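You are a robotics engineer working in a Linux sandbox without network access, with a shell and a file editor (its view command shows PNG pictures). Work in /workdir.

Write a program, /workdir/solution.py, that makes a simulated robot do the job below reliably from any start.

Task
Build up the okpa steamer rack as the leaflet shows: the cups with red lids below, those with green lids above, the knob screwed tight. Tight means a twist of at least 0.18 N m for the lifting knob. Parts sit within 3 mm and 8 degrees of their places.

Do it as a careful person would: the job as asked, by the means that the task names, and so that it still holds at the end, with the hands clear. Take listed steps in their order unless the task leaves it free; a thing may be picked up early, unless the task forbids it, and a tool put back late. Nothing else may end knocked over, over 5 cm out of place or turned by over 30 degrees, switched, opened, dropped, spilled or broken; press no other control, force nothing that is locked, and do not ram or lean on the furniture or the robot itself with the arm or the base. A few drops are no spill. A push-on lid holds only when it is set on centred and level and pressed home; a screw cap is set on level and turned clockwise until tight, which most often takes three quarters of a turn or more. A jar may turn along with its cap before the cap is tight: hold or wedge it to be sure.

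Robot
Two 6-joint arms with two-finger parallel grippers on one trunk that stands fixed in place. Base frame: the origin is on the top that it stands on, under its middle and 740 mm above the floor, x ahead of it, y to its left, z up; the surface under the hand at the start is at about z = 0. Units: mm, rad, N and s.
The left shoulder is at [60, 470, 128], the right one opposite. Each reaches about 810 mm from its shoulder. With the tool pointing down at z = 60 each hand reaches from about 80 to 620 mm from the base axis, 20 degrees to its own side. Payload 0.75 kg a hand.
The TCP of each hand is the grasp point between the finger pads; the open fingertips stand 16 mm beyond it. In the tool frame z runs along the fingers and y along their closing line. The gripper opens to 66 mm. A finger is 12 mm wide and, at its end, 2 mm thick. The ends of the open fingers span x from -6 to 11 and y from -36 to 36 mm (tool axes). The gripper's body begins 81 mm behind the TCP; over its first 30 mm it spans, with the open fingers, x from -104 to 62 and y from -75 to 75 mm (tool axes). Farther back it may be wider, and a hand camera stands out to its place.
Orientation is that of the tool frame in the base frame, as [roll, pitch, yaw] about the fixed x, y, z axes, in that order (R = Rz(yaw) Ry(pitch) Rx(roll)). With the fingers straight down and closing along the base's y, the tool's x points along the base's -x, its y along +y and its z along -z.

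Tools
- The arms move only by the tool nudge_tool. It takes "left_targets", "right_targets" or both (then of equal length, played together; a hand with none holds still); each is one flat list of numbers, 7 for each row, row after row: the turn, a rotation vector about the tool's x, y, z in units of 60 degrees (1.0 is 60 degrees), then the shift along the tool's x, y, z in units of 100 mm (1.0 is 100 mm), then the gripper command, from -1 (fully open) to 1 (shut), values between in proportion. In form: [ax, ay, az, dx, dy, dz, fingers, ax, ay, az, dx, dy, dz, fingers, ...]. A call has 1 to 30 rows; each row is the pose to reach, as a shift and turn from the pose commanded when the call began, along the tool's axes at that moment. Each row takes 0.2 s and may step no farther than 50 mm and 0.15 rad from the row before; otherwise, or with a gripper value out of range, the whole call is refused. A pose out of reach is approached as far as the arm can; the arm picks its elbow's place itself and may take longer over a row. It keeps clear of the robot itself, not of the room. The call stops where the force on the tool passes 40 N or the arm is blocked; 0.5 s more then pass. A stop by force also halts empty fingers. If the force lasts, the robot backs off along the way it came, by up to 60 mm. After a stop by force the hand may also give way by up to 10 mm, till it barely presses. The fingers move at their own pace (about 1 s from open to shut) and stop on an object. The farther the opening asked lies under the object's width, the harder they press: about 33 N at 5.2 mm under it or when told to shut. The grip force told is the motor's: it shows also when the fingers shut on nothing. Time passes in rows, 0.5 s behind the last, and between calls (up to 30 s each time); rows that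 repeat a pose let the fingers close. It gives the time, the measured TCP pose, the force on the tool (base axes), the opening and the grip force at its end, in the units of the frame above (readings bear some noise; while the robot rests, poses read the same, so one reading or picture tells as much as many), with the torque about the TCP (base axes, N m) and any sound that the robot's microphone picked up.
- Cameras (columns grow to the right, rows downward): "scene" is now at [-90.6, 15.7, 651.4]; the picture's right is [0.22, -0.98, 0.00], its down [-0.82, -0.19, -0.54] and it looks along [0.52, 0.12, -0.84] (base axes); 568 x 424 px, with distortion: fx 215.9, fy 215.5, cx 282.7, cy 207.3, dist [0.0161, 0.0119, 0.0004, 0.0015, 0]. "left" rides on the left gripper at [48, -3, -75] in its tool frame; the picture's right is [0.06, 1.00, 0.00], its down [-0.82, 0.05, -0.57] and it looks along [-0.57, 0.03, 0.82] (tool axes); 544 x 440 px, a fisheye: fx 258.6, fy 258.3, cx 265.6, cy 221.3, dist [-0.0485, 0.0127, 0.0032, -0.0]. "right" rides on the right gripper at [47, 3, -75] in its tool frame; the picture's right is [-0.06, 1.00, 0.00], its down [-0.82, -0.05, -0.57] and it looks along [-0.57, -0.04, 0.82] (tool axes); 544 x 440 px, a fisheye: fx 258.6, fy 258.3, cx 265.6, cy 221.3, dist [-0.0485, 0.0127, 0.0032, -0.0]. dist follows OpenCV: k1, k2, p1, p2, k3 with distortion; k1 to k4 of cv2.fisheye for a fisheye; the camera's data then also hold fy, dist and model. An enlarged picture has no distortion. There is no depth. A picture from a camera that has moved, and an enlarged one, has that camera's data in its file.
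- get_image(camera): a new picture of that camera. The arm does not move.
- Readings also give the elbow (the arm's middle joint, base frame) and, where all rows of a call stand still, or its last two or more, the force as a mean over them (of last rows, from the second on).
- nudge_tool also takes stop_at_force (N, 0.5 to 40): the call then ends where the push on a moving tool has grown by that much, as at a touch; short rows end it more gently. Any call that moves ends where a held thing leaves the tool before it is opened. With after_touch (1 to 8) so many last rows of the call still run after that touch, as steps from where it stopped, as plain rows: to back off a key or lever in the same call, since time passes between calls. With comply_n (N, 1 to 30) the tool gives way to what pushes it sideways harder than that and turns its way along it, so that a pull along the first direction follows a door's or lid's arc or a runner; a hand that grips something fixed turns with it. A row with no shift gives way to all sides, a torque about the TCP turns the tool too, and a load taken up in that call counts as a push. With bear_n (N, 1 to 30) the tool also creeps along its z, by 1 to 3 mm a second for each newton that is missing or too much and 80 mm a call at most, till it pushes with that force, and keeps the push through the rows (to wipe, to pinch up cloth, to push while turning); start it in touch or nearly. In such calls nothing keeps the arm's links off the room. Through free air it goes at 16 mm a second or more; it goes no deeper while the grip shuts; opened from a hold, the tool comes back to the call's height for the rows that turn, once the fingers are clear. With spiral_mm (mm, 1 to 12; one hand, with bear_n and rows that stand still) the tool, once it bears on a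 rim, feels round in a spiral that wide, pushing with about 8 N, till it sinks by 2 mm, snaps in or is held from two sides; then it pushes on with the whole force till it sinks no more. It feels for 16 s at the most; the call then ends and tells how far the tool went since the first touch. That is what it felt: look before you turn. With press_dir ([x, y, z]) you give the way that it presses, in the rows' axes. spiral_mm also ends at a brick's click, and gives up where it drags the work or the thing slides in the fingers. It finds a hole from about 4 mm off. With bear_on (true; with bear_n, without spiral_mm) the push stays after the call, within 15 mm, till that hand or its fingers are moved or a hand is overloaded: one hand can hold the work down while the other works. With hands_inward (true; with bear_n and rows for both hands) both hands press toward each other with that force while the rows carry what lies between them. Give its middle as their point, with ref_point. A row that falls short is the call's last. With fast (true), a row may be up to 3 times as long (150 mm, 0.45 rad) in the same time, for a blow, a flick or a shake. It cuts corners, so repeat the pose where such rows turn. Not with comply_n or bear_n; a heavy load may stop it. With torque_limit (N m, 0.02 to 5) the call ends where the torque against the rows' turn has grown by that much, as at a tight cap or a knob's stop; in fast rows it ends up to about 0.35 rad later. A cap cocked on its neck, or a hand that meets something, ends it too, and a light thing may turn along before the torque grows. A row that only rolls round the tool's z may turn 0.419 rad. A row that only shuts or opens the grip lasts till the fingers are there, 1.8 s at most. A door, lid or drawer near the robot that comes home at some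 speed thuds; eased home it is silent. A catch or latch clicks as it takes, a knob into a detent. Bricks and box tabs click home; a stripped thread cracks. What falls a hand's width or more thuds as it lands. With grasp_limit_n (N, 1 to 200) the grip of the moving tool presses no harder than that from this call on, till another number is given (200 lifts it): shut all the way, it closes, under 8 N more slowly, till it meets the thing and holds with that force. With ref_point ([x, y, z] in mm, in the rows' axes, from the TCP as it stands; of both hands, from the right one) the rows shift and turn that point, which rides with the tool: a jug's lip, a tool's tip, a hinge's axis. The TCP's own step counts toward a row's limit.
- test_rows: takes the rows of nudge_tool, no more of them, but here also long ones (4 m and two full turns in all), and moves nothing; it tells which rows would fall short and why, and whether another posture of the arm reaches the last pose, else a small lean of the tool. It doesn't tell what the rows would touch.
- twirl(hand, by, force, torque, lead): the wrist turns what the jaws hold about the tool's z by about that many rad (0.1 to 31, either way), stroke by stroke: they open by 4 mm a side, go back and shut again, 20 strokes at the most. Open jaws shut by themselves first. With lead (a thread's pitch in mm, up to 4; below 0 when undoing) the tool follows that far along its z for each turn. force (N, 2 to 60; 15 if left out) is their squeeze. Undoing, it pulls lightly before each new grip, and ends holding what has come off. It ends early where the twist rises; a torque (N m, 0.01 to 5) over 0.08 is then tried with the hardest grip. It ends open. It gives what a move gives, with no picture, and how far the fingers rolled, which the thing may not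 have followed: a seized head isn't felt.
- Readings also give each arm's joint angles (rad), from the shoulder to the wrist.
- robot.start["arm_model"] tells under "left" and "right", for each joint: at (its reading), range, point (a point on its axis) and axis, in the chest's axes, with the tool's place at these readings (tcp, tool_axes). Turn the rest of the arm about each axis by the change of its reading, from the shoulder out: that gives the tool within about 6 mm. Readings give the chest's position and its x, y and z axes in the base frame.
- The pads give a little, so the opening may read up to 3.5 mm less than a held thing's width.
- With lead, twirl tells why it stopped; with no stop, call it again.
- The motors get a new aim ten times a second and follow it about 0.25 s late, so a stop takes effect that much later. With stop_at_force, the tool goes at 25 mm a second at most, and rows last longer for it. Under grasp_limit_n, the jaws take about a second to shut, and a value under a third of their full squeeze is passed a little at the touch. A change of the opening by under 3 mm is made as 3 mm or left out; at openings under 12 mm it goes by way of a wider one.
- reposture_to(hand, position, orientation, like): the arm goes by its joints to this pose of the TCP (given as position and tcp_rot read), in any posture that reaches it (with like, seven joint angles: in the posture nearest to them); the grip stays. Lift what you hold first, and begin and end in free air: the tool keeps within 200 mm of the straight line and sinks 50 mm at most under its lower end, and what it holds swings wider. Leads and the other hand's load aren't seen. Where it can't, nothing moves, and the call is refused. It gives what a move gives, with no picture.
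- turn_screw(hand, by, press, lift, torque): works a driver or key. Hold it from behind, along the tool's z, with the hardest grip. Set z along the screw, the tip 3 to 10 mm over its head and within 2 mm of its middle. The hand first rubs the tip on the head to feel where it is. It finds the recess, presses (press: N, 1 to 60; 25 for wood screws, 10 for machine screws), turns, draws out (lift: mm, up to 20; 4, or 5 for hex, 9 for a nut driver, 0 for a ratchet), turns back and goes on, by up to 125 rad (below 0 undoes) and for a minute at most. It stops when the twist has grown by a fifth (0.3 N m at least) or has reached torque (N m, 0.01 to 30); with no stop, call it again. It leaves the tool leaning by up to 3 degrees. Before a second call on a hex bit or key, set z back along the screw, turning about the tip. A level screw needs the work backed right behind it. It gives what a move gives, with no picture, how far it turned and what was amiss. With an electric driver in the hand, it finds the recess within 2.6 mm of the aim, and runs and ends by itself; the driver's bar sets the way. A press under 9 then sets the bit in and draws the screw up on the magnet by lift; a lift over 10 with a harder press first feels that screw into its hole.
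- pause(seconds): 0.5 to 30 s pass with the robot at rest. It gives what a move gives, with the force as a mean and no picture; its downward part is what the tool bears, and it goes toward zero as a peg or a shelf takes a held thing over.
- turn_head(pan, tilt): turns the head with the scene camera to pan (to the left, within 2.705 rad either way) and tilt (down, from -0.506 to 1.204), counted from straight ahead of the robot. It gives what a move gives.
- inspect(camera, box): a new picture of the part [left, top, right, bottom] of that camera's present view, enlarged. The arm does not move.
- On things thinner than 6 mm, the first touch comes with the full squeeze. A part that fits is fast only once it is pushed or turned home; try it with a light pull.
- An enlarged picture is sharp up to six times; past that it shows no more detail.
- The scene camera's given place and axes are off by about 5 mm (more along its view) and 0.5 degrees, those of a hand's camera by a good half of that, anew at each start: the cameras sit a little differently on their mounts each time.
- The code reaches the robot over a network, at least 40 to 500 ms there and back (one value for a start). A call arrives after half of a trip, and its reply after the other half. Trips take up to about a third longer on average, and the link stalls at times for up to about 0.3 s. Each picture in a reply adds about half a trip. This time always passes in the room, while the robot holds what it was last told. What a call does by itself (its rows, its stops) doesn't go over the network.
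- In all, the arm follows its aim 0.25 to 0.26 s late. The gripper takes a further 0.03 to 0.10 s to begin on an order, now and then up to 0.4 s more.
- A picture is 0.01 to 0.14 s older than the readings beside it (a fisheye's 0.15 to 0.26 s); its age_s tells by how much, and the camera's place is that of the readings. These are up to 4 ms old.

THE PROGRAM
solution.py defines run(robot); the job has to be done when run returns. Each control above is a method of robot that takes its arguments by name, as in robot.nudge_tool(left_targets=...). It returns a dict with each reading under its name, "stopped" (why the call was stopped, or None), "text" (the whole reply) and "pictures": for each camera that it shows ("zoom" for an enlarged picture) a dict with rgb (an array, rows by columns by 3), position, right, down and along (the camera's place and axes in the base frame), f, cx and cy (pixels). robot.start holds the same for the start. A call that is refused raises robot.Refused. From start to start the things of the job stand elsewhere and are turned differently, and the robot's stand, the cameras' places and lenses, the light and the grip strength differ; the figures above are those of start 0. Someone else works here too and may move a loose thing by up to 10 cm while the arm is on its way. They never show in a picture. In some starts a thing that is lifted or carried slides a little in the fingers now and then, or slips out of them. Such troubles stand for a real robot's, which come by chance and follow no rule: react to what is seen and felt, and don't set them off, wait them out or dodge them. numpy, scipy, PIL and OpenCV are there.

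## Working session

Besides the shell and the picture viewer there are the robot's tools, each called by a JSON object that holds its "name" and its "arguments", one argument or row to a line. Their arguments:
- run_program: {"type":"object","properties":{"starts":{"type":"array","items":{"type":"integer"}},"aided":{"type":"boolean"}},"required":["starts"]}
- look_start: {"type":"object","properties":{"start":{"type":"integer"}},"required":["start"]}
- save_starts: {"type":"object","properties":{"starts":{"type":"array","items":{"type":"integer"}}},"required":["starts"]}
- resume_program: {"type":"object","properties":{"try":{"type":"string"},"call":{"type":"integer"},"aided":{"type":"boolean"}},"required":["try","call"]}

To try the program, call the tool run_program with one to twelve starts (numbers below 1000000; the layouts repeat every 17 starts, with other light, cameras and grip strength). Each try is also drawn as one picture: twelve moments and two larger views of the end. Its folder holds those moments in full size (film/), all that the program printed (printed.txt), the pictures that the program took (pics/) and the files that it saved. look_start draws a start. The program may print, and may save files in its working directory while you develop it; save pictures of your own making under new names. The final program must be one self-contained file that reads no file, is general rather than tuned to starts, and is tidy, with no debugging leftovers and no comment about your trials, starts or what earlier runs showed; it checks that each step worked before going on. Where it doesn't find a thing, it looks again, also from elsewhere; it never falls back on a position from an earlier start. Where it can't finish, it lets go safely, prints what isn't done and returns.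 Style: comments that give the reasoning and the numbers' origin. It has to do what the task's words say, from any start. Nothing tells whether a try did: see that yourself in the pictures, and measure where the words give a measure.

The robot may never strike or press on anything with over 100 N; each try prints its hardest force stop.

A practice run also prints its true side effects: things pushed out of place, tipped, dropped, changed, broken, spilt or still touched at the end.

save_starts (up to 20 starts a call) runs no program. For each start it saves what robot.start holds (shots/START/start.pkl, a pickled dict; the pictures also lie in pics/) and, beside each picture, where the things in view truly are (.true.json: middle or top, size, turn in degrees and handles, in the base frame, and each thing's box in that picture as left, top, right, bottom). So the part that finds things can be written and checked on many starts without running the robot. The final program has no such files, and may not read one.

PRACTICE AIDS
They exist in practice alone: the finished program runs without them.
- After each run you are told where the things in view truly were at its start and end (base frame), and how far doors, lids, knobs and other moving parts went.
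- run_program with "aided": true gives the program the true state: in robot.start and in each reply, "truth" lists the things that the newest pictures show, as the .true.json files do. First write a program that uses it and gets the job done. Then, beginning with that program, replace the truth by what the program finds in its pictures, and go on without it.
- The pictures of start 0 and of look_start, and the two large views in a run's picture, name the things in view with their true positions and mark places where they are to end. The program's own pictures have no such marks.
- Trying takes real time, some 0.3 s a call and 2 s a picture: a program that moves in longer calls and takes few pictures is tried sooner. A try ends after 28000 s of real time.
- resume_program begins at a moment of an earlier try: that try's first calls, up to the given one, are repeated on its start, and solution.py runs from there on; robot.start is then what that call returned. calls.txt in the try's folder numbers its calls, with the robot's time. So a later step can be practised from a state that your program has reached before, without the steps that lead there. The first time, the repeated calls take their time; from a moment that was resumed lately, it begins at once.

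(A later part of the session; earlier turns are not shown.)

```bash
cd /workdir && cat src/a_geometry.py src/b_shapes.py
```

```text
"""Builds up the okpa steamer rack: tier, red cups, sleeve, tier, green cups, knob.

The arms are too soft and their readings too far off to work blind, so all
places come from pictures, by fitting the parts' outlines to the edges seen:

1. The scene camera finds the parts. Its frame, levelled to the table, is the world.
2. Each hand looks at those parts from several postures, which calibrates its arm.
3. Each part is measured again before it is gripped, once more in the fingers
   over its place, and a last time after it is let go.

Units are mm, rad, N and s. A pose is a 4 x 4 matrix. A part's own frame lies
in the middle of its underside, with z up its axis.
"""
import itertools
from collections import namedtuple

import cv2
import numpy as np
from numpy.linalg import inv, norm
from scipy.optimize import least_squares
from scipy.spatial import ConvexHull
from scipy.spatial.transform import Rotation

DEG = np.pi / 180
X, Y, Z = np.eye(3)


class Trouble(Exception):
    """A step did not work; the text says what was seen or felt."""


# ---------------------------------------------------------------- geometry

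def pose(at=(0, 0, 0), turn=(0, 0, 0)):
    """Poses from places and rotation vectors; leading dimensions broadcast."""
    at, turn = np.broadcast_arrays(np.asarray(at, float), np.asarray(turn, float))
    m = np.zeros(at.shape[:-1] + (4, 4))
    m[..., :3, :3] = Rotation.from_rotvec(turn.reshape(-1, 3).copy()).as_matrix().reshape(at.shape + (3,))
    m[..., :3, 3] = at
    m[..., 3, 3] = 1
    return m


def about(axis, angle):
    return pose(turn=np.multiply.outer(angle, axis))


def lifted(m, height):
    return pose(height * Z) @ m


def place(m, points):
    """Points of the frame m, in the frame that m is given in."""
    return points @ np.swapaxes(m[..., :3, :3], -1, -2) + m[..., None, :3, 3]


def gap(a, b):
    """Shift and turn (six numbers, world axes) that take pose a to pose b."""
    return np.r_[b[:3, 3] - a[:3, 3], Rotation.from_matrix(b[:3, :3] @ a[:3, :3].T).as_rotvec()]


def moved(m, step):
    """The inverse of gap: moved(a, gap(a, b)) is b."""
    return pose(m[:3, 3] + step[:3], step[3:]) @ pose(-m[:3, 3]) @ m


def heading(m):
    return np.arctan2(m[1, 0], m[0, 0])


def tilt(m):
    return np.arccos(np.clip(m[2, 2], -1, 1))


def unit(v):
    return v / (norm(v, axis=-1, keepdims=True) + 1e-12)


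def wrap(angle, period=2 * np.pi):
    return (angle + period / 2) % period - period / 2


def ramp(value, low, high):
    return np.clip((value - low) / (high - low), 0, 1)


# ------------------------------------------------------------------ shapes

# What lies on the inner side of an edge. The last three tell an outline from the
# shadows and parallel edges near it; the others mirror too much to be relied on.
METAL, YELLOW, WHITE, DARK, RED, GREEN = range(6)


def ring(radius, z, x=0.0, y=0.0):
    """Points and tangents of a level circle."""
    count = int(12 * np.sqrt(radius))
    a = (np.arange(count) + .5) * 2 * np.pi / count
    out = np.c_[np.cos(a), np.sin(a), 0 * a]
    return radius * out + (x, y, z), np.cross(Z, out)


def line(a, b):
    """Points and tangents of a straight edge."""
    a, b = np.array(a, float), np.array(b, float)
    count = int(2.6 * np.sqrt(norm(b - a)))
    share = (np.arange(count)[:, None] + .5) / count
    return a + share * (b - a), np.tile(unit(b - a), (count, 1))


class Shape:
    """A turned part, as the cameras see it and as it stands in the way.

    profiles: runs of (radius, z, colour of the face that follows), drawn upward.
    marks: further edges. solids: further cones (z0, r0, z1, r1, holes).
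    plate: radius, thickness and holes (x, y, radius) of a disc at its foot.
    rough: how far the true outline may stray from this one; ribs: how much farther at its widest.
    """

    def __init__(self, profiles, marks=(), solids=(), plate=None, rough=.1, ribs=0.0):
        self.marks, self.rough, self.ribs = [(p, t, 0 * p) for p, t in marks], rough, ribs
        self.faces = [(a, b) for run in profiles for a, b in zip(run, run[1:]) if b[1] > a[1]]
        self.cones = [(a[1], a[0], b[1], b[0], ()) for a, b in self.faces] + list(solids)
        if plate:
            radius, top, holes = plate
            self.cones.append((0, radius, top, radius, holes))
            for outward, (x, y, r) in [(1, (0, 0, radius))] + [(-1, hole) for hole in holes]:
                points, tangents = ring(r, top, x, y)
                self.marks.append((points, tangents, outward * np.cross(tangents, Z)))
        self.height = max(c[2] for c in self.cones)
        self.radius = max(max(c[1], c[3]) for c in self.cones)
        rims = []
        for run in profiles:
            for before, (r, z, colour), after in zip(run, run[1:], run[2:]):
                points, tangents = ring(r, z)
                out = np.cross(tangents, Z)
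                back, on = (unit((v[0] - r) * out + (v[1] - z) * Z) for v in (before, after))
                rims.append((points, tangents, back, on, np.tile([before[2], colour], (len(out), 1))))
        self.rims = [np.concatenate(column) for column in zip(*rims)]
        self.skin = np.vstack([ring(r, z)[0][::3] for z0, r0, z1, r1, _ in self.cones
                               for r, z in ((r0, z0), (r1, z1))])

    def edges(self, eye):
        """Points, tangents, inward directions, colours and roughness of the edges that show from eye."""
        points, tangents, back, on, colours = self.rims
        sight = unit(eye - points)
        facing = np.c_[(np.cross(back, tangents) * sight).sum(1), (np.cross(tangents, on) * sight).sum(1)] > 0
        # A top that is seen at under 30 degrees mirrors the room, whatever its colour.
        colours = np.where(((on[:, 2] == 0) & facing[:, 1] & (abs(sight[:, 2]) < .5))[:, None], METAL, colours)
        # A crease within one colour is too faint to use, except on metal.
        shows = facing.any(1) & ~(facing.all(1) & (colours[:, 0] == colours[:, 1]) & (colours[:, 0] != METAL))
        seen = np.where(facing, colours, -1)
        inward = np.where(seen[:, :1] >= seen[:, 1:], back, on)
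        found = [(points[shows], tangents[shows], inward[shows], seen.max(1)[shows])]
        for (r0, z0, colour), (r1, z1, _) in self.faces:
            grazing = (r0 + (r1 - r0) * (eye[2] - z0) / (z1 - z0)) / (norm(eye[:2]) + 1e-9)
            if z1 - z0 > 3 and abs(grazing) < 1:
                for side in (-1, 1):
                    a = np.arctan2(eye[1], eye[0]) + side * np.arccos(grazing)
                    out = np.array([np.cos(a), np.sin(a), 0])
                    p, t = line(r0 * out + z0 * Z, r1 * out + z1 * Z)
                    found.append((p, t, 0 * p - out, np.full(len(p), colour)))
        found = [(*edge, self.rough + self.ribs * (norm(edge[0][:, :2], axis=1) > self.radius - .1)) for edge in found]
        # Where a plate's wall shows, its bevel and its lower edge crowd round the upper one.
        found += [(p, t, t, np.full(len(p), METAL), self.rough + .7 * ramp((wall * unit(eye - p)).sum(1), 0, .2))
                  for p, t, wall in self.marks]
        return [np.concatenate(column) for column in zip(*found)]

    def hides(self, points, eye):
        """Which points the part hides from eye. It is shrunk by 0.3 mm, so as to keep its own outline."""
        ray = unit(eye - points)
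        rise = np.where(abs(ray[:, 2]) < 1e-6, 1e-6, ray[:, 2])
        hidden = np.zeros(len(points), bool)
        for z0, r0, z1, r1, holes in self.cones:
            ends = np.sort((np.array([[z0 + .1], [z1 - .1]]) - points[:, 2]) / rise, axis=0)
            ends = np.clip(ends, .3, norm(eye - points, axis=1))
            slope = (r1 - r0) / (z1 - z0)
            wide, widens = r0 - .3 + slope * (points[:, 2] - z0), slope * rise
            a = (ray[:, :2] ** 2).sum(1) - widens ** 2
            b = (points[:, :2] * ray[:, :2]).sum(1) - wide * widens
            for t in (*ends, np.clip(-b / np.maximum(a, 1e-9), *ends)):
                at = points[:, :2] + t[:, None] * ray[:, :2]
                inside = (ends[1] > ends[0]) & (norm(at, axis=1) < wide + t * widens)
                for x, y, r in holes:
                    inside &= norm(at - (x, y), axis=1) > r + .3
                hidden |= inside
        return hidden

    def distance(self, points):
        """How far points lie outside the part, holes counted as filled."""
        r, z = np.hypot(points[..., 0], points[..., 1]), points[..., 2]
        least = np.inf
        for z0, r0, z1, r1, _ in self.cones:
            side, end = r - np.interp(z, (z0, z1), (r0, r1)), np.maximum(z0 - z, z - z1)
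            outside = np.hypot(np.maximum(side, 0), np.maximum(end, 0))
            least = np.minimum(least, outside + np.minimum(np.maximum(side, end), 0))
        return least


class Block:
    """A convex piece of the robot, given by its two ends (z, x from, x to, y from, y to)."""

    def __init__(self, *ends, spacing=8):
        ends = np.array(ends, float)
        size = np.ptp(ends[:, 1:3]), np.ptp(ends[:, 3:]), np.ptp(ends[:, 0])
        grid = np.array(list(itertools.product(*(np.linspace(0, 1, int(s / spacing) + 2) for s in size))))
        u, v, w = grid[(grid % 1 == 0).any(1)].T
        z, x0, x1, y0, y1 = (ends[0] + np.outer(w, ends[1] - ends[0])).T
        self.skin = np.c_[x0 + u * (x1 - x0), y0 + v * (y1 - y0), z]
        self.planes = np.unique(ConvexHull(self.skin).equations.round(5), axis=0)

    def hides(self, points, eye):
        """As Shape.hides, but grown by 1.5 mm, so that the piece's own outline isn't taken for a part's."""
        normals, offsets = self.planes[:, :3], self.planes[:, 3] - 1.5
        at_eye = normals @ eye + offsets
        if at_eye.max() < 10:       # the camera's own housing
            return np.zeros(len(points), bool)
        at_point = points @ normals.T + offsets
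        crossing = at_point / (at_point - at_eye + 1e-9)
        enters = np.where(at_eye < at_point, crossing, 0).max(1)
        leaves = np.where(at_eye >= at_point, crossing, 1).min(1)
        return np.maximum(enters, 0) < np.minimum(leaves, 1)


class Thing:
    """A shape at a pose."""

    def __init__(self, shape, at, kind=None):
        self.shape, self.pose, self.kind = shape, at, kind
        self.shown = 0.0        # in the last fit: the share of its outline that was in view
        self.support = 0.0      # and the share of that which lay on edges
        self.origin = at        # where it was last taken from
        self.seat = np.eye(4)   # once it is in the rack: its pose in the stand's frame

    @property
    def middle(self):
        return self.pose[:3, 3] + self.pose[:3, 2] * self.shape.height / 2

    @property
    def skin(self):
        return place(self.pose, self.shape.skin)

    def distance(self, points):
        return self.shape.distance(place(inv(self.pose), points))


# The parts' sizes, as fitted to their outlines in enlarged pictures.
PLATE, HUB, SLEEVE, COLLAR, STUD_TOP = 2.6, 30.0, 40.0, 44.4, 158.7
ROD_TOP = COLLAR + HUB + SLEEVE + HUB       # where the knob ends up
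THREAD_TOP = 150.4                          # down to here the knob slides over the stud
SQUARE_TOP = 138.0                          # above this the rod tapers
CUP_SHOULDER = 29.5                         # a cup hangs in its hole by this step
BOARD = 9.0                                 # the wooden boards that parts may stand on
HOLES = [(58.8 * np.cos(a), 58.8 * np.sin(a), 25.1) for a in np.array([45, 135, 225, 315]) * DEG]
SQUARE = np.array([(1, 1), (-1, 1), (-1, -1), (1, -1)])


def cup_shape(lid):
    return Shape([[(0, .5, YELLOW), (20.1, .5, YELLOW), (24.9, CUP_SHOULDER, WHITE), (27.5, CUP_SHOULDER, WHITE),
                   (27.75, 40.8, lid), (28.05, 50.5, lid), (27.05, 51.5, lid), (0, 51.5, lid)]], rough=.2)


SHAPES = {
    'stand': Shape([[(11.85, 4.8, METAL), (11.85, COLLAR, METAL), (0, COLLAR, METAL)],
                    [(2.85, ROD_TOP, METAL), (2.85, STUD_TOP - 1, METAL), (2, STUD_TOP, METAL)]],
                   marks=[line((*5 * c, COLLAR), (*5 * c, SQUARE_TOP)) for c in SQUARE],
                   solids=[(COLLAR, 5.2, 141, 5.2, ())], plate=(89.68, 4.8, ())),
    'tier': Shape([[(11.9, PLATE, METAL), (11.9, HUB, METAL), (0, HUB, METAL)]],
                  marks=[line((*4.9 * SQUARE[i - 1], HUB), (*4.9 * SQUARE[i], HUB)) for i in range(4)],
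                  plate=(93.8, PLATE, HOLES)),
    'red cup': cup_shape(RED),
    'green cup': cup_shape(GREEN),
    'sleeve': Shape([[(0, 0, METAL), (13, 0, METAL), (13, SLEEVE, METAL), (0, SLEEVE, METAL)]],
                    marks=[ring(7, 0), ring(7, SLEEVE)]),
    'knob': Shape([[(0, 0, DARK), (16.5, 0, DARK), (17.5, 3.5, DARK), (17.5, 24.3, DARK), (15, 28, DARK), (0, 28, DARK)]],
                  rough=.15, ribs=.5),      # ten ribs stand out to a radius of 18
}


def column(x, y, z, height, radius, narrowing=0):
    profile = [(0, 0, METAL), (radius, 0, METAL), (radius - narrowing, height, METAL), (0, height, METAL)]
    return Thing(Shape([profile]), pose((x, y, z)))


# What is fixed and must be kept clear of, as measured in pictures. Wide columns stand for flat faces.
FIXTURES = [column(0, 0, 0, 30, 50), column(0, 0, 0, 700, 30),                  # the robot's trunk
            *(column(60, y, 0, height, radius)                                  # the arms' feet, as wide as test_rows has them
              for y in (470, -470) for height, radius in ((12, 120), (110, 110), (170, 55))),
            column(9540, 0, 0, 270, 9000, 80),                                  # the leaflet, which leans back
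            column(300, -9590, 0, 2000, 9000)]                                  # the wall on the right
```

```bash
cd /workdir && cat src/c_vision.py
```

```text
# ------------------------------------------------------------------ vision

# A thing's visible edge points in space and in the picture, and what share of all its edges they are.
Outline = namedtuple('Outline', 'points uv normals colours rough shown')


class View:
    """A picture with its camera's pose, and the pieces of the robot that were in the way."""

    def __init__(self, picture, at, blockers=()):
        self.rgb, self.pose, self.blockers = picture['rgb'], at, list(blockers)
        self.focal = np.array([picture['f'], picture.get('fy', picture['f'])])
        self.centre = np.array([picture['cx'], picture['cy']])
        self.model, self.dist = picture.get('model'), picture.get('dist')
        smooth = cv2.GaussianBlur(self.rgb.astype(np.float32), (0, 0), .7)
        self.tone = 20 * np.sqrt(smooth + 10)       # evens out the grain between dark and bright
        # Shares of the brightness don't depend on the light. Red minus green reads
        # 0.47 on a red lid, -0.31 on a green one and under 0.1 on all else.
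        r, g, b = np.moveaxis(smooth, -1, 0)
        total = r + g + b + 30
        warm = (r - g) / total
        self.colours = {RED: ramp(warm, .15, .35), GREEN: ramp(-warm, .08, .24), DARK: -1.5 * np.log(total)}
        self.fields = {}

    def pixels(self, points):
        p = place(inv(self.pose), points)
        if self.model == 'fisheye':
            off = np.hypot(p[..., 0], p[..., 1]) + 1e-9
            angle = np.arctan2(off, p[..., 2])
            u = p[..., :2] * (angle * np.polyval([*self.dist[::-1], 1], angle ** 2) / off)[..., None]
        else:
            u = p[..., :2] / np.maximum(p[..., 2:], 1)
            if self.model:
                k1, k2, p1, p2, k3 = self.dist
                x, y, rr = u[..., 0], u[..., 1], (u ** 2).sum(-1)
                u = u * np.polyval([k3, k2, k1, 1], rr)[..., None] + np.stack(
                    [2 * p1 * x * y + p2 * (rr + 2 * x * x), 2 * p2 * x * y + p1 * (rr + 2 * y * y)], -1)
        return u * self.focal + self.centre

    def covers(self, uv):
        inside = ((uv > 3) & (uv < np.array(self.rgb.shape[1::-1]) - 4)).all(-1)
        if self.model == 'fisheye':     # its picture is round
            inside &= norm(uv - self.centre, axis=-1) < .48 * self.rgb.shape[1]
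        return inside

    def outline(self, thing, others=None):
        """The thing's visible edges. Without others, only its own body counts as hiding them."""
        eye = self.pose[:3, 3]
        own = inv(thing.pose)
        points, tangents, inward, colours, rough = thing.shape.edges(place(own, eye)[0])
        keep = np.flatnonzero(~thing.shape.hides(points, place(own, eye)[0]))
        uv = self.pixels(place(thing.pose, points))
        keep = keep[np.unique(uv[keep] // 3 @ (1, 1e4), return_index=True)[1]]      # crowded points tell no more than one
        whole = max(len(keep), 1)
        if others is not None:
            keep = keep[self.covers(uv[keep])]
            for other in (*others, *self.blockers):
                if other is not thing and len(keep):
                    back = inv(other.pose)
                    keep = keep[~other.shape.hides(place(back @ thing.pose, points[keep]), place(back, eye)[0])]
        points, uv = points[keep], uv[keep]
        along, inward = (self.pixels(place(thing.pose, points + .1 * d[keep])) - uv for d in (tangents, inward))
        normals = unit(along)[:, ::-1] * (1, -1)
        normals[(inward * normals).sum(1) > 0] *= -1
        return Outline(place(thing.pose, points), uv, normals, colours[keep], rough[keep], len(keep) / whole)

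    def crossings(self, uv, normals, colours, span):
        """Offsets and weights of the four best edges within span pixels along each normal."""
        steps = np.arange(-span - 3, span + 3.1, .5)
        along = normals[:, None, ::-1] * (1, -1)

        def profile(image, aside):
            grid = (uv[:, None] + steps[:, None] * normals[:, None] + aside * along).astype(np.float32)
            return cv2.remap(image, grid, None, cv2.INTER_CUBIC, borderMode=cv2.BORDER_REPLICATE)

        tone = np.mean([profile(self.tone, aside) for aside in (-1.5, 0, 1.5)], axis=0)
        slope = norm(tone[:, 2:] - tone[:, :-2], axis=2)
        left, mid, right = slope[:, 4:-6], slope[:, 5:-5], slope[:, 6:-4]
        # The grain makes slopes of about 2; stronger edges count more, up to a point.
        weights = ((mid >= left) & (mid > right)) * np.sqrt(ramp(mid, 2.5, 20))
        offsets = steps[6:-6] + .25 * (left - right) / np.minimum(left - 2 * mid + right, -1e-6)
        for colour in set(colours) & set(self.colours):
            share = profile(self.colours[colour], 0)[colours == colour]
            weights[colours == colour] *= ramp(share[:, :-12] - share[:, 12:], .1, .5)
        best = np.argsort(-weights, axis=1)[:, :4]
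        return np.take_along_axis(offsets, best, 1), np.take_along_axis(weights, best, 1)

    def match(self, things, others):
        """How much edge there is right under the things' outlines."""
        total = 0.0
        for outline in (self.outline(thing, others) for thing in things):
            if outline.shown:
                offsets, weights = self.crossings(*outline[1:4], 3)
                total += (weights * np.exp(-.5 * (offsets / .7) ** 2)).max(1).sum()
        return total

    def field(self, colour):
        """The edges' directions as vectors of length up to 1; with doubled angles where their sign is unknown."""
        if colour not in self.fields:
            image = self.colours.get(colour, self.tone)
            gx, gy = (cv2.Sobel(image, cv2.CV_32F, *order) / 8 for order in ((1, 0), (0, 1)))
            if colour in self.colours:
                field = -np.dstack([gx, gy]) / np.sqrt(gx * gx + gy * gy + .06 ** 2)[..., None]
            else:
                xx, xy, yy = (cv2.GaussianBlur((a * b).sum(2), (0, 0), .8) for a, b in ((gx, gx), (gx, gy), (gy, gy)))
                field = np.dstack([xx - yy, 2 * xy]) / (xx + yy + 3 ** 2)[..., None]
            self.fields[colour] = cv2.GaussianBlur(field, (0, 0), .6)
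        return self.fields[colour]

    def slide(self, uv, normals, colours, span):
        """Slides an outline over the picture by up to span pixels: the best score (up to 1) and its shift."""
        if len(uv) == 0:
            return 0.0, np.zeros(2)
        uv = np.rint(uv).astype(int)
        corner, size = uv.min(0), np.ptp(uv, axis=0) + 1
        doubled = np.c_[normals[:, 0] ** 2 - normals[:, 1] ** 2, 2 * normals.prod(1)]
        colours = np.maximum(colours, WHITE)        # the edges without a sign share one field
        scores = 0
        for colour in set(colours):
            these = colours == colour
            stencil = np.zeros((size[1], size[0], 2), np.float32)
            np.add.at(stencil, tuple((uv - corner)[these].T[::-1]), (doubled if colour == WHITE else normals)[these])
            patch = cv2.warpAffine(self.field(colour), np.c_[np.eye(2), span - corner], (size + 2 * span).tolist(),
                                   flags=cv2.INTER_NEAREST)
            scores = scores + cv2.matchTemplate(patch, stencil, cv2.TM_CCORR)
        v, u = np.unravel_index(scores.argmax(), scores.shape)
        return scores[v, u] / len(uv), np.array([u, v]) - span


class Freedom:
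    """Lets some things and views move together in a fit, by about spread: shift and turn in the axes of pivot."""

    def __init__(self, members, pivot, spread):
        self.members, self.pivot, self.spread = members, pivot, np.array(spread, float)


def alone(thing, shift, turn, rise=None, spin=None):
    """The freedom of a single thing in world axes; rise and spin are for z where they differ."""
    rise, spin = shift if rise is None else rise, turn if spin is None else spin
    return Freedom([thing], pose(thing.middle), [shift, shift, rise, turn, turn, spin])


def fit(views, things, freedoms, others=(), span=8):
    """Moves what is free until the things' outlines lie on the edges in the views.

    Each outline point is drawn to the edges near it, at first to all within span
    pixels and at last only to those within one. Returns the covariance of the
    freedoms and leaves each thing's support and shown share with it.
    """
    spread = np.concatenate([f.spread for f in freedoms])
    used = np.zeros(len(spread))            # in units of spread, so the prior is the identity
    knowledge = np.eye(len(spread))
    for reach in [span] + [s for s in (12, 8, 5, 3) if s < span] + [3]:
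        slopes, offsets, weights, slack, owners = [], [], [], [], []
        for thing in things:
            thing.support = thing.shown = 0.0
            for view in views:
                points, uv, normals, colours, rough, shown = view.outline(thing, (*things, *others))
                if len(points) == 0:
                    continue
                thing.shown = max(thing.shown, shown)
                pull = np.stack([((view.pixels(points + .01 * axis) - uv) * normals).sum(1) / .01
                                 for axis in (X, Y, Z)], 1)
                slopes.append(np.hstack([
                    ((thing in f.members) - (view in f.members)) * part @ f.pivot[:3, :3]
                    for f in freedoms for part in (pull, np.cross(points - f.pivot[:3, 3], pull))]) * spread)
                offset, weight = view.crossings(uv, normals, colours, reach)
                offsets.append(offset)
                weights.append(weight)
                slack.append((rough * norm(pull, axis=1))[:, None])
                owners += [thing] * len(points)
        if not owners:
            break
        slopes, offsets, weights, slack = map(np.vstack, (slopes, offsets, weights, slack))
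        step = np.zeros(len(spread))
        for blur in np.geomspace(reach / 2, max(reach / 6, .7), 10):
            blur = np.hypot(blur, slack)
            near = weights * np.exp(-.5 * ((offsets - (slopes @ step)[:, None]) / blur) ** 2)
            near /= (near.sum(1, keepdims=True) + .15) * (2 * blur) ** 2     # 0.15: the edge may be missing
            knowledge = slopes.T @ (slopes * near.sum(1)[:, None]) + np.eye(len(spread))
            step = np.linalg.solve(knowledge, slopes.T @ (near * offsets).sum(1) - used)
        used += step
        for f, change in zip(freedoms, (step * spread).reshape(-1, 6)):
            change = f.pivot @ pose(change[:3], change[3:]) @ inv(f.pivot)
            for member in f.members:
                member.pose = change @ member.pose
        matched = ((abs(offsets - (slopes @ step)[:, None]) < 1 + 1.5 * slack) * ramp(weights, 0, .5)).max(1)
        for thing in set(owners):
            thing.support = matched[[owner is thing for owner in owners]].mean()
    return inv(knowledge) * np.outer(spread, spread)


def refit(views, thing, freedoms, others):
    """Seeks a thing that fits poorly farther round, along the ways that freedoms(spread) leave it. Tells whether it moved.

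    With more room an outline may settle on other edges, so the farther place has to fit clearly better.
    """
    first = best = dict(vars(thing))
    score = thing.support
    wide, = freedoms(4)
    steps = np.diag(wide.spread * (1.5, 1.5, 1.5, 2, 2, 2))[wide.spread > (3, 3, 3, 5 * DEG, 5 * DEG, 5 * DEG)]
    for handicap, step, spread in [(.06, np.zeros(6), 4)] + [(.12, step, 2) for step in (*steps, *-steps)]:
        if score < 1 - handicap:
            thing.pose = wide.pivot @ pose(step[:3], step[3:]) @ inv(wide.pivot) @ first['pose']
            fit(views, [thing], freedoms(spread), others, 16)
            if thing.support - handicap > score and thing.shown > .7 * first['shown']:
                best, score = dict(vars(thing)), thing.support - handicap
    vars(thing).update(best)
    return best is not first


def locate(view, things):
    """Finds a hand camera's pose from known things, though it be 10 degrees off. Returns its covariance, or None."""
    start, tries = view.pose, []
    for roll in np.array([-4, 0, 4]) * DEG:
        view.pose = start @ about(Z, roll)
        outlines = [view.outline(thing, things)[1:4] for thing in things]
        uv, normals, colours = map(np.concatenate, zip(*outlines))
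        middle = norm(uv - view.centre, axis=1) < 220       # here a turn of the camera only shifts the picture
        score, shift = view.slide(uv[middle], normals[middle], colours[middle], 45)
        tries.append((score, view.pose @ pose(turn=np.r_[shift[1], -shift[0], 0] / view.focal[0])))
    view.pose = max(tries, key=lambda pair: pair[0])[1]
    for span in (20, 5):
        covariance = fit([view], things, [Freedom([view], pose(view.pose[:3, 3]), [12] * 3 + [3 * DEG] * 3)], span=span)
    shown = sum(thing.shown for thing in things)
    return covariance if shown > 1.5 and sum(thing.support * thing.shown for thing in things) > .7 * shown else None


TABLE = np.array([[-60, -640], [640, 760]])     # the part of the table that is searched: all that the arms reach
GRAIN = 1.25                                    # mm of table per pixel of a plan view


def plan_view(views):
    """Joins views taken from one point into one that looks straight down; level circles stay circles in it."""
    eye = views[0].pose[:3, 3]
    rows, columns = ((TABLE[1] - TABLE[0]) / GRAIN).astype(int)
    v, u = np.mgrid[:rows, :columns]
    ground = np.dstack([TABLE[1, 0] - GRAIN * v, TABLE[1, 1] - GRAIN * u, 0 * u])
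    total, weight = np.zeros((rows, columns, 3)), np.full((rows, columns, 1), 1e-9)
    for view in views:
        uv = view.pixels(ground)
        margin = np.minimum(uv, np.array(view.rgb.shape[1::-1]) - uv).min(2)
        share = (view.covers(uv) * ramp(margin, 0, 30))[..., None]       # feathered, so seams make no edges
        total += share * cv2.remap(view.rgb, uv.astype(np.float32), None, cv2.INTER_CUBIC)
        weight += share
    at = pose(eye)
    at[:3, :3] = np.array([-Y, -X, -Z]).T
    cy, cx = (TABLE[1] - eye[:2]) / GRAIN
    return View({'rgb': total / weight, 'f': eye[2] / GRAIN, 'cx': cx, 'cy': cy}, at, views[0].blockers)


def resting(shape, lean, direction):
    """A part's pose on the table, its middle over the origin and its axis leaning toward direction."""
    m = about(Z, direction) @ about(Y, lean) @ pose(-shape.height / 2 * Z)
    return lifted(m, -place(m, shape.skin)[:, 2].min())


def ways_to_lie(kind):
    """Pairs of lean and direction. A tapered cup lies at 75 degrees; a tier repeats every quarter turn."""
    if kind == 'stand':
        return [(0, 0)]
    if kind == 'tier':
        return [(0, a) for a in np.arange(0, 90, 7.5) * DEG]
    if 'cup' in kind:
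        return [(0, 0), (np.pi, 0)] + [(75 * DEG, a) for a in np.arange(0, 360, 15) * DEG]
    return [(0, 0)] + [(np.pi / 2, a) for a in np.arange(0, 180, 15) * DEG]


def align(view, thing, span, others=None):
    """Shifts a thing over the table, by up to span mm, to where its outline fits best. Returns the score."""
    _, uv, normals, colours, _, shown = view.outline(thing, others)
    per_mm = (view.pixels(thing.middle + np.array([X, Y])) - view.pixels(thing.middle[None])).T
    score, shift = view.slide(uv, normals, colours, int(min(span * norm(per_mm, 2), 150)))
    thing.pose = pose((*np.linalg.lstsq(per_mm, shift, rcond=.05)[0], 0)) @ thing.pose
    return score * ramp(shown, 0, .6)


def guess(view, kind, spot, floor, span, others=None):
    """The score of the best way for a part to lie at the height floor within span mm of spot, and that part."""
    found = []
    for lean, direction in ways_to_lie(kind):
        thing = Thing(SHAPES[kind], pose((*spot[:2], floor)) @ resting(SHAPES[kind], lean, direction), kind)
        found.append((align(view, thing, span, others) - .04 * (lean > 0), thing))      # in doubt it stands
    return max(found, key=lambda pair: pair[0])


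def peaks(plan, depth, least, apart, height=0):
    """The deepest spots in a map of depths over a plan view, so far apart, as places at that height."""
    eye, spots = plan.pose[:3, 3], []
    while depth.max() > least:
        v, u = np.unravel_index(depth.argmax(), depth.shape)
        spots.append(eye[:2] - ((u, v) - plan.centre)[::-1] * (eye[2] - height) / plan.focal[0])
        cv2.circle(depth, (int(u), int(v)), int(apart / GRAIN), 0, -1)
    return spots


def depth_in(mask):
    return GRAIN * cv2.distanceTransform(mask.astype(np.uint8), cv2.DIST_L2, 3)


def spots_for(plan, kind, floor):
    """Where to look for a part, and how far round each place: by a lid's colour, or else everywhere."""
    if 'cup' not in kind:
        span = 110 if SHAPES[kind].radius > 50 else 50
        return itertools.product(*(np.arange(low + span, high, 2 * span) for low, high in TABLE.T)), span
    lids = plan.colours[RED if 'red' in kind else GREEN] > .5
    return peaks(plan, depth_in(lids), 3, 35, floor + 35), 40       # a lid seen edge on is still 11 mm wide
```

```bash
cd /workdir && cat src/d_arm.py src/e_room.py
```

```text
# -------------------------------------------------------------------- arms

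# The chain of robot.start['arm_model']: each joint's place in the link before it, and its axis.
LINKS = [((0, 0, 0), Z), ((0, 0, 0), Y), ((59.5, 0, 300), Y), ((0, 0, 200), Z), ((0, 0, 100), Y), ((0, 0, 199.7), Z)]
JOINT_RANGE = np.array([[-3.054, -1.815, .035, -3.054, -1.833, -3.054], [3.054, 1.222, 3.107, 3.054, 2.199, 3.054]])
UPPER_ARM, FOREARM, HAND = np.hypot(59.5, 300), 300.0, 199.7
ELBOW_SET = np.arctan2(59.5, 300)
OPEN = 66.0
DOWN = about(Y, np.pi)      # the tool with its fingers straight down

# How far each joint's command has to lead it, as fitted to the readings: against the arm's weight
# and the friction that this adds (both per mm of the hand's lever), and against plain friction.
SAG = np.array([0, .28, .13, .6, .6, 0]) * DEG / 100
DRAG = np.array([0, .17, .07, 0, 0, 0]) * DEG / 100
FRICTION = np.array([.15, .24, .25, .15, .17, .2]) * DEG

# The robot's pieces, as (link, block), measured in pictures. The last link's frame is the tool's.
BODY = [(1, Block((110, -25, 25, -35, 35), (310, -25, 25, -35, 35), spacing=50)),
        (2, Block((-40, -35, 35, -50, 50), (300, -25, 25, -35, 35), spacing=40)),
        (5, Block((-230, -30, 30, -40, 40), (-96, -28, 28, -30, 30), spacing=20)),     # wrist
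        (5, Block((-96, -33, 30, -76, 76), (-72, -24, 18, -76, 76))),                  # the fingers' rail
        (5, Block((-93, 20, 63, -10, 10), (-72, 42, 63, -10, 10))),                    # hand camera
        (5, Block((-130, -110, -25, -21, 21), (-88, -110, -62, -21, 21)))]             # block on the other side
FINGER = [Block((16, -6, 6, 0, 2), (-38, -26, 26, 0, 19), spacing=6), Block((-38, -28, 28, 0, 24), (-72, -20, 20, 0, 26))]

# What may be off about an arm, and by about how much (see the task's notes on readings and cameras):
# the joints' zeros, the place and lean of its foot, the place and turn of its camera on the hand.
DOUBT = np.r_[[3 * DEG] * 6, 8, 8, 4, .5 * DEG, .5 * DEG, 1e-6, [2.5] * 3, [.3 * DEG] * 3]


def chain(foot, q):
    """The frames of the six links for joint angles q (..., 6)."""
    frames = [foot]
    for i, (at, axis) in enumerate(LINKS):
        frames.append(frames[-1] @ pose(at, np.multiply.outer(q[..., i], axis)))
    return frames[1:]


def solve(foot, tool):
    """Joint angles for tool poses, elbow up and wrist bent forward; NaN where they are out of reach."""
    tool = inv(foot) @ tool
    x, y, z = np.moveaxis(tool[..., :3, 3] - HAND * tool[..., :3, 2], -1, 0)
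    bend = (x * x + y * y + z * z - UPPER_ARM ** 2 - FOREARM ** 2) / (2 * UPPER_ARM * FOREARM)
    bend = np.arccos(np.where(abs(bend) < 1, bend, np.nan))
    waist = np.arctan2(y, x)
    lean = np.arctan2(np.hypot(x, y), z) - np.arctan2(FOREARM * np.sin(bend), UPPER_ARM + FOREARM * np.cos(bend))
    r = about(Y, -np.nan_to_num(lean + bend)) @ about(Z, -waist) @ tool
    return np.stack([waist, lean - ELBOW_SET, bend + ELBOW_SET, np.arctan2(r[..., 1, 2], r[..., 0, 2]),
                     np.arccos(np.clip(r[..., 2, 2], -1, 1)), np.arctan2(r[..., 2, 1], -r[..., 2, 0])], -1)


def camera_pose(picture):
    m = pose(picture['position'])
    m[:3, :3] = Rotation.from_matrix(np.array([picture['right'], picture['down'], picture['along']]).T).as_matrix()
    return m


class Arm:
    """One arm, worked in joint angles, with its friction and its calibration allowed for."""

    def __init__(self, robot, name):
        self.robot, self.name = robot, name
        self.side = 1 if name == 'left' else -1
        self.mirror = np.array([-self.side, 1, 1, -self.side, 1, -self.side])
        self.foot = pose((60, 470 * self.side, 128))
        self.load, self.grip = None, None       # the part in the fingers, and the tool's pose in its frame
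        self.note(robot.start)
        self.mount = inv(self.nominal(self.q)) @ camera_pose(robot.start['pictures'][name])
        self.mount[:3, 3] = 47.5, -3 * self.side, -75
        self.errors, self.sightings = np.zeros(len(DOUBT)), []
        self.command = None         # the commanded joint angles, while they are known
        self.opening = OPEN
        self.hover = None           # the pose from which the tool last went down among things

    def note(self, reply):
        self.reply = reply
        self.q = np.delete(reply[self.name + '_joint angles'], 2) * self.mirror     # the third reading is a dummy
        self.width = reply[self.name + '_grip_width']
        if self.load:
            self.load.pose = self.tool() @ inv(self.grip)

    def nominal(self, q):
        return chain(self.foot, q)[-1]

    def frames(self, q, errors=None):
        """Where the links truly are at the readings q."""
        errors = self.errors if errors is None else errors
        return chain(self.foot @ pose(errors[6:9], errors[9:12]), q + errors[:6])

    def tool(self, q=None):
        return self.frames(self.q if q is None else q)[-1]

    def joints(self, tool):
        """The readings at which the tool truly has these poses."""
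        return solve(self.foot @ pose(self.errors[6:9], self.errors[9:12]), tool) - self.errors[:6]

    def eye(self, q, errors=None):
        errors = self.errors if errors is None else errors
        return self.frames(q, errors)[-1] @ pose(errors[12:15], errors[15:18]) @ self.mount

    def pieces(self, q, width):
        frames = self.frames(q)
        sides = [frames[-1] @ about(Z, turn) @ pose(width / 2 * Y) for turn in (0, np.pi)]
        return [Thing(block, side) for side in sides for block in FINGER] + [Thing(block, frames[i]) for i, block in BODY]

    def learn(self, seen, covariance):
        """Adds a camera pose, found from known things at the present readings, and solves the calibration anew."""
        unmodelled = np.diag([.8] * 3 + [.12 * DEG] * 3) ** 2
        self.sightings.append((self.q, seen, inv(np.linalg.cholesky(covariance + unmodelled))))

        def misfit(scaled):
            return np.concatenate([scaled] + [weigh @ gap(self.eye(q, scaled * DOUBT), camera)
                                              for q, camera, weigh in self.sightings])

        self.errors = least_squares(misfit, self.errors / DOUBT, loss='soft_l1', f_scale=2.5).x * DOUBT

    def leads(self, q):
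        """By how much the commands must lead the joints at q, to move them down (first row) or up in angle."""
        frames = chain(self.foot, q)
        hand = place(frames[-1], -120 * Z)[0]
        lever = np.array([np.cross(m[:3, :3] @ axis, hand - m[:3, 3])[2] for m, (_, axis) in zip(frames, LINKS)])
        if self.load and self.load.kind == 'tier':      # it adds a quarter to the weight
            lever *= 1.25
        return SAG * lever + np.outer((-1, 1), FRICTION + DRAG * abs(lever))

    def resume(self):
        """Rows count from the commanded pose, which can't be read; this sets it to a known one close by."""
        self.command = self.q + self.leads(self.q).mean(0)
        tool = self.nominal(self.command)
        self.note(self.robot.reposture_to(
            hand=self.name, position=tool[:3, 3].tolist(),
            orientation=Rotation.from_matrix(tool[:3, :3]).as_euler('xyz').tolist(),
            like=np.insert(self.command * self.mirror, 2, 0).tolist()))

    def play(self, steps, **options):
        """One call of nudge_tool; the steps are as gap gives them."""
        rows = [[*step[3:] / (60 * DEG), *step[:3] / 100, 1 - 2 * self.opening / OPEN] for step in steps]
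        self.note(self.robot.nudge_tool(**{self.name + '_targets': np.ravel(rows).tolist()}, **options))

    def send(self, commands, **options):
        """Plays commanded joint angles as rows, with rows put in between where the steps are too long."""
        poses = [self.nominal(self.command)]
        for before, after in zip([self.command, *commands], commands):
            step = gap(poses[-1], self.nominal(after))
            count = int(max(norm(step[:3]) / 46, norm(step[3:]) / .14)) + 1
            poses += list(self.nominal(np.linspace(before, after, count + 1)[1:]))
        for first in range(0, len(poses) - 1, 22):      # 22 rows stay under half a turn
            self.play([gap(np.eye(4), inv(poses[first]) @ m) for m in poses[first + 1:first + 23]], **options)
            if self.reply['stopped'] or 'out of reach' in self.reply['text']:
                self.command = None
                raise Trouble(f"the {self.name} arm stopped short: {self.reply['stopped'] or 'out of reach'}")
        self.command = commands[-1]

    def follow(self, path, rest=2, **options):
        """Takes the readings through path and rests for so many rows. Each command leads its joint the way it has to go."""
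        if self.command is None:
            self.resume()
        commands, last = [self.command], self.q
        for q in path:
            going = abs(q - last) > .06 * DEG       # a reading's steps are 0.088 degrees
            down, up = self.leads(q)
            commands.append(np.where(going, q + np.where(q > last, up, down), commands[-1]))
            last = np.where(going, q, last)
        self.send(commands[1:] + commands[-1:] * rest, **options)

    def dipped(self, q, depth):
        """The readings q with the shoulder alone turned, so that the tool sinks by depth."""
        return q + np.eye(6)[1] * depth / norm((self.tool(q) - self.foot)[:2, 3])

    def dip(self, depth):
        """Lowers the tool by the shoulder alone; returns how far it sank.

        A joint sticks and slips by some 0.3 degrees, so a straight way strays by 2 mm.
        But the stud is about level with the shoulder, whose errors there only change the depth.
        """
        height = self.tool()[2, 3]
        self.follow(np.linspace(self.q, self.dipped(self.q, depth), 4)[1:])
        return height - self.tool()[2, 3]

    def trim(self, goal, within):
        """Sets the tool so that a dip would take it to within so many mm of goal. Tells whether it was so already.

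        The wrist does the most, at the cost of a slight tilt: its short lever makes its slips small.
        """
        ease = np.array([.1, 0, .08, 1, 1, 1]) * DEG
        weigh = 1 / np.array([.3, .3, 3, .7 * DEG, .7 * DEG, DEG])
        owed = np.zeros(6)
        for tries in range(5):
            q = self.dipped(self.q, (self.tool() - goal)[2, 3])
            miss = gap(self.tool(q), goal)
            if norm(miss[:2]) < within and norm(miss[3:]) < (1 + within) * DEG:
                return tries == 0
            slopes = weigh[:, None] * np.array([gap(self.tool(q), self.tool(q + step)) for step in np.diag(ease)]).T
            step = ease * np.linalg.solve(slopes.T @ slopes + np.eye(6), slopes.T @ (weigh * miss))
            aim = self.q + step + np.where(step * owed > 0, owed, 0)        # a joint that stuck is asked for more
            self.follow([aim])
            owed = aim - self.q
        return False

    def line(self, goal, stride=25):
        """The readings along a straight way from the present pose to goal."""
        start = self.tool()
        step = gap(start, goal)
        count = int(max(norm(step[:3]), norm(step[3:]) * 300) / stride) + 1
        path = self.joints(np.array([moved(start, step * (i + 1) / count) for i in range(count)]))
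        if not ((path > JOINT_RANGE[0]) & (path < JOINT_RANGE[1])).all():
            raise Trouble(f'the {self.name} arm does not reach')
        return path

    def arc(self, q, bulge=0, stride=40):
        """The readings along a way straight in the joints, with bulge added at its middle; it eases in and out."""
        share = np.linspace(0, 1, 41)[:, None]
        curve = self.q + (1 - np.cos(np.pi * share)) / 2 * (q - self.q) + np.sin(np.pi * share) * bulge
        stops = self.nominal(curve)
        steps = np.array([gap(a, b) for a, b in zip(stops, stops[1:])])
        along = np.cumsum([0, *np.maximum(norm(steps[:, :3], axis=1), 300 * norm(steps[:, 3:], axis=1))])
        count = int(along[-1] / stride) + 1
        rows = np.cumsum([.5] + [1] * (count - 1) + [.5]) / count * along[-1]
        return np.stack([np.interp(rows, along, joint) for joint in curve.T], 1)

    def posture(self, inward, radius, height, lean, roll):
        """The readings for a place by the foot: its bearing from ahead, and the fingers' outward lean, in degrees."""
        plane = pose(self.foot[:3, 3] * (1, 1, 0)) @ about(Z, -self.side * inward * DEG)
        return self.joints(plane @ pose((radius, 0, height)) @ about(Y, -lean * DEG) @ DOWN @ about(Z, self.side * roll * DEG))

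    def rise(self):
        """Goes straight up again, to where the hand is clear of things."""
        if self.hover is not None and self.tool()[2, 3] < self.hover[2, 3] - 5:
            self.follow(self.line(pose((self.tool() - self.hover)[:3, 3] * (1, 1, 0)) @ self.hover, 15))

    def roll(self, angle, stride=.4, **options):
        """Turns the last joint alone, by stride in each row. Tells whether a torque_limit stopped it."""
        if self.command is None:
            self.resume()
        turns = np.linspace(0, angle, int(abs(angle) / stride) + 2)[1:]
        self.play([np.r_[0, 0, 0, turn * Z] for turn in turns], **options)
        stopped = self.reply['stopped']
        self.command = None if stopped else self.command + np.eye(6)[5] * angle
        if stopped and 'torque' not in stopped:
            raise Trouble(f'the {self.name} wrist stopped short: {stopped}')
        return bool(stopped)

    def jaws(self, opening, force=200):
        self.opening = opening
        self.follow([self.q], rest=0, grasp_limit_n=force)


# -------------------------------------------------------------------- room

PARTS = {'tier': 2, 'stand': 1, 'red cup': 4, 'green cup': 4, 'knob': 1, 'sleeve': 1}      # the easiest to find first
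ORDER = ['tier'] + ['red cup'] * 4 + ['sleeve', 'tier'] + ['green cup'] * 4 + ['knob']      # as on the leaflet
FOUND = .85     # the support that a new find needs: other edges in the room reach 0.8 by chance
THERE = .7      # the support that shows a part to be where it is expected


def loose(thing, spread=4):
    """The freedom of a part that lies about, in mm and degrees. The knob's ribs blur its outline too much to tell its lean."""
    return alone(thing, spread, (.5 if thing.kind == 'knob' else spread) * DEG, spin=spread * DEG)


def gripped(thing, tool, spread):
    """The freedom of a part in the fingers: it slides along the pads and swings between them."""
    swing, tight = .5 if thing.kind == 'knob' else 1.5 * spread, min(spread, 1)
    return Freedom([thing], tool, [spread, tight, spread, tight * DEG, swing * DEG, tight * DEG])


class Room:
    """Where the parts are, by the cameras. rack lists the stand and what is built on it so far."""

    def __init__(self, robot):
        self.robot = robot
        self.arms = [Arm(robot, name) for name in ('left', 'right')]
        self.scene = robot.start['pictures']['scene']
        self.level = np.eye(4)      # from the scene camera's reported frame to the world
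        self.things, self.rack, self.doubtful = [], [], []
        self.plan = None            # the latest plan view

    def missing(self):
        return [kind for kind, count in PARTS.items() if sum(t.kind == kind for t in self.things) < count]

    def next_kind(self):
        return (ORDER + [None])[len(self.rack) - 1]

    def loose_parts(self, kind=None):
        held = [arm.load for arm in self.arms]
        return [thing for thing in self.things if thing not in self.rack + held and kind in (None, thing.kind)]

    def top_plate(self):
        return [thing for thing in self.rack if thing.kind in ('stand', 'tier')][-1]

    def places(self):
        """The free places in the rack for the next part."""
        if self.next_kind() == 'knob':
            return [self.rack[0].pose @ pose(THREAD_TOP * Z)]
        if self.next_kind() in ('tier', 'sleeve'):
            height = COLLAR + sum(thing.shape.height for thing in self.rack if thing.kind in ('tier', 'sleeve'))
            return [self.rack[0].pose @ pose(height * Z)]
        holes = [self.top_plate().pose @ pose((x, y, PLATE - CUP_SHOULDER)) for x, y, _ in HOLES]
        return [hole for hole in holes if all(norm((thing.pose - hole)[:3, 3]) > 20 for thing in self.rack)]

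    def accept(self, thing):
        """Counts a part to the rack if it was seen in one of the free places. Tells whether it was."""
        for goal in self.places() if thing.kind == self.next_kind() else ():
            off = inv(goal) @ thing.pose
            # A part that isn't home rests at least 5 mm higher, or leans.
            if thing.support > THERE and norm(off[:2, 3]) < 4 and abs(off[2, 3]) < 3 and tilt(off) < 6 * DEG:
                thing.pose = goal @ about(Z, heading(off))      # the parts fit closer than the cameras measure
                thing.seat = inv(self.rack[0].pose) @ thing.pose
                self.rack.append(thing)
                return True
        return False

    def free_spots(self):
        """Places on the bare table, the roomiest first. The boards' wood is told from its grey by red minus blue."""
        r, g, b = np.moveaxis(cv2.blur(self.plan.rgb, (5, 5)), -1, 0)
        rows, columns = np.mgrid[:r.shape[0], :r.shape[1]]
        ground = np.dstack([TABLE[1, 0] - GRAIN * rows, TABLE[1, 1] - GRAIN * columns, 0 * rows + 20])
        bare = (r - b < .1 * (r + g + b)) & (ground[..., 0] > 30) & (abs(ground[..., 1]) < 400)
        for thing in self.things + FIXTURES:
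            bare &= thing.distance(ground) > 0
        return peaks(self.plan, depth_in(bare), 45, 50)

    def blockers(self):
        return [piece for arm in self.arms for piece in arm.pieces(arm.q, arm.width)]

    def zoom(self, points):
        """An enlarged view of these points from the scene camera; 96 pixels give its sharpest enlargement."""
        uv = View(self.scene, self.level @ camera_pose(self.scene)).pixels(points)
        whole = np.array(self.scene['rgb'].shape[1::-1])
        size = np.clip(np.ptp(uv, axis=0) + 12, (96, 72), whole)
        corner = np.clip((uv.min(0) + uv.max(0) - size) / 2, 0, whole - size)
        picture = self.robot.inspect(camera='scene', box=np.r_[corner, corner + size].astype(int).tolist())['pictures']['zoom']
        return View(picture, self.level @ camera_pose(picture), self.blockers())

    def hand_view(self, arm):
        picture = self.robot.get_image(camera=arm.name)['pictures'][arm.name]
        return View(picture, arm.eye(arm.q), arm.pieces(arm.q, arm.width))

    def together(self, *added):
        """The rack's freedoms: it slides and turns on the table, its cups have a little play, its knob sinks.

        First it is set level and true again, so that the errors of many fits don't add up.
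        """
        stand = self.rack[0].pose
        flat = pose((*stand[:2, 3], 0), heading(stand) * Z)
        for thing in (*self.rack, *added):
            thing.pose = flat @ (inv(stand) @ thing.pose if thing in added else thing.seat)
        return [Freedom([*self.rack, *added], flat, [4, 4, .7, .15 * DEG, .15 * DEG, 3 * DEG]),
                *(loose(thing, .5) for thing in self.rack if 'cup' in thing.kind),
                *(alone(thing, .5, .2 * DEG, rise=2) for thing in self.rack if thing.kind == 'knob')]

    def vacant(self, thing):
        """Whether a find lies where a part could, clear of the fixtures and of the parts already known."""
        return all(other.distance(thing.middle)[0] > .3 * thing.shape.radius for other in self.things) \
            and all(fixture.distance(thing.middle)[0] > -15 for fixture in FIXTURES)

    def search(self, plan, views=(), floor=BOARD / 2):
        """Adds the missing parts that show in a plan view. Each find must hold up in a closer picture, or in views."""
        def best(kind, spots, span, others):
            found = sorted((guess(plan, kind, spot, floor, span, others) for spot in spots), key=lambda pair: -pair[0])
            return [thing for score, thing in found if score > .3 and self.vacant(thing)]

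        for kind in self.missing():
            rough = best(kind, *spots_for(plan, kind, floor), None)[:PARTS[kind] + 4]
            for thing in best(kind, [thing.middle for thing in rough], 15, self.things):
                self.confirm(thing, views)

    def confirm(self, thing, views=()):
        if thing.kind in self.missing() and self.vacant(thing):
            views = [*views, self.zoom(thing.skin)]
            for span in (12, 4):
                fit(views, [thing], [loose(thing)], self.things, span)
            if thing.kind == 'stand':
                self.turn_to_fit([thing], views, np.pi / 2)
                fit(views, [thing], [loose(thing)], self.things, 3)
            if thing.support > FOUND and thing.shown > .4:
                self.things.append(thing)
                self.rack += [thing] * (thing.kind == 'stand')
            elif thing.support > THERE and thing.shown > .3:
                self.doubtful.append(thing)

    def settle_for(self, kind):
        """For want of a clear find, counts the best doubtful one; the hand will look at it closely before it grips."""
        finds = [thing for thing in self.doubtful if thing.kind == kind and self.vacant(thing)]
        if not finds:
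            raise Trouble(f'no {kind} is to be seen')
        self.things.append(max(finds, key=lambda thing: thing.support))

    def turn_to_fit(self, group, views, period):
        """Turns a group about the axis of its first member to where it fits best."""
        starts = [thing.pose for thing in group]

        def turned(angle):
            for thing, start in zip(group, starts):
                thing.pose = starts[0] @ about(Z, angle) @ inv(starts[0]) @ start
            return sum(view.match(group, {*self.things, *group}) for view in views)

        turned(max(np.arange(0, period, 4 * DEG), key=turned))

    def rack_shows(self):
        """Whether the last fit saw the rack where it is thought to be."""
        shown = sum(thing.shown for thing in self.rack)
        return shown > .15 and sum(thing.support * thing.shown for thing in self.rack) > THERE * shown

    def check_rack(self):
        """A glance at the rack before an arm sets out: its rod is the one thing that stands high."""
        fit([self.zoom(np.vstack([thing.skin for thing in self.rack]))], self.rack, self.together(), self.things, 5)
        if sum(thing.shown for thing in self.rack) > .5 and not self.rack_shows():
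            raise Trouble('the rack has been moved')

    def follow_rack(self, plan):
        """Measures the rack. If it was moved, its top plate tells where to, and the rest how it is turned."""
        for moved_away in (False, True):
            if moved_away:
                top = self.top_plate()
                probe = Thing(top.shape, top.pose)
                for span in (130, 15):
                    align(plan, probe, span)
                shift = probe.pose @ inv(top.pose)
                for thing in self.rack:
                    thing.pose = shift @ thing.pose
            views = [self.zoom(np.vstack([thing.skin for thing in self.rack]))]
            fit(views, self.rack, self.together(), self.things, 12)
            if moved_away or len(self.rack) == 1:
                self.turn_to_fit(self.rack, views, 2 * np.pi)
            fit(views, self.rack, self.together(), self.things, 5)
            if self.rack_shows():
                return
        raise Trouble('the rack does not show as it was built')

    def survey(self):
        """With the arms parked: checks the known parts and seeks the missing ones."""
        xs, ys = np.linspace(*TABLE[:, 0], 3), np.linspace(*TABLE[:, 1], 5)
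        tiles = [self.zoom(np.array(list(itertools.product(xs[i:i + 2], ys[j:j + 2], [0]))))
                 for i in range(2) for j in range(4)]
        self.plan, self.doubtful = plan_view(tiles), []
        if self.rack:
            self.follow_rack(self.plan)
        for thing in self.loose_parts():
            fit(tiles, [thing], [loose(thing)], self.things)
            if thing.support < THERE and thing.shown > .3:
                self.things.remove(thing)
        self.search(self.plan)
        if len(self.rack) > 1 and self.next_kind() in self.missing():       # it may have fallen into or onto the rack
            for goal in self.places():
                self.confirm(Thing(SHAPES[self.next_kind()], goal, self.next_kind()))
            self.search(self.plan, floor=self.top_plate().pose[2, 3] + PLATE)

    def set_level(self):
        """Levels the world by the parts that stand flat, each on the table or on a board."""
        flat = [thing for thing in self.things if thing.shape.radius > 20 and tilt(thing.pose) < 3 * DEG]
        foot = self.rack[0].pose[:3, 3]

        def change(x):
            return pose((*foot[:2], x[0]), (x[1], x[2], 0)) @ pose(-foot)

        def misfit(x):
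            poses = change(x) @ np.array([thing.pose for thing in flat])
            leans = poses[:, :2, 2] * [[thing.shape.radius] for thing in flat] * 3     # wide parts tell it best
            return np.r_[x[0], wrap(poses[:, 2, 3], BOARD), leans.ravel()]

        self.level = change(least_squares(misfit, np.zeros(3), loss='soft_l1', x_scale=(1, .003, .003)).x)
        for thing in self.things:
            thing.pose = self.level @ thing.pose

    def look(self, arm, part=None, doubt=.5, rack=False):
        """Measures a part, the rack or both, in a picture each of the arm's own camera and the scene's.

        The part is expected within doubt (mm and degrees) of where it was.
        Returns the change that takes a pose in the world to the arm's own reckoning of it.
        """
        hand, tool = self.hand_view(arm), arm.tool()
        parts = [part] if part else []
        held = [thing for thing in parts if thing is arm.load]
        things = self.rack * rack + parts
        views = [hand, self.zoom(np.vstack([thing.skin for thing in things]))]
        freedoms = [Freedom([hand, *held], pose(tool[:3, 3]), [2] * 3 + [.4 * DEG] * 3)]
        freedoms += self.together(*[thing for thing in parts if thing not in held]) if rack else []

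        def own(spread):
            return [gripped(thing, tool, spread) if held else loose(thing, spread) for thing in parts]

        fit(views, things, freedoms + own(doubt), self.things, 16)
        if part and refit(views, part, own, self.things):
            fit(views, things, freedoms + own(1), self.things, 5)
        if held:
            arm.grip = inv(part.pose) @ tool
        return arm.eye(arm.q) @ inv(hand.pose)
```

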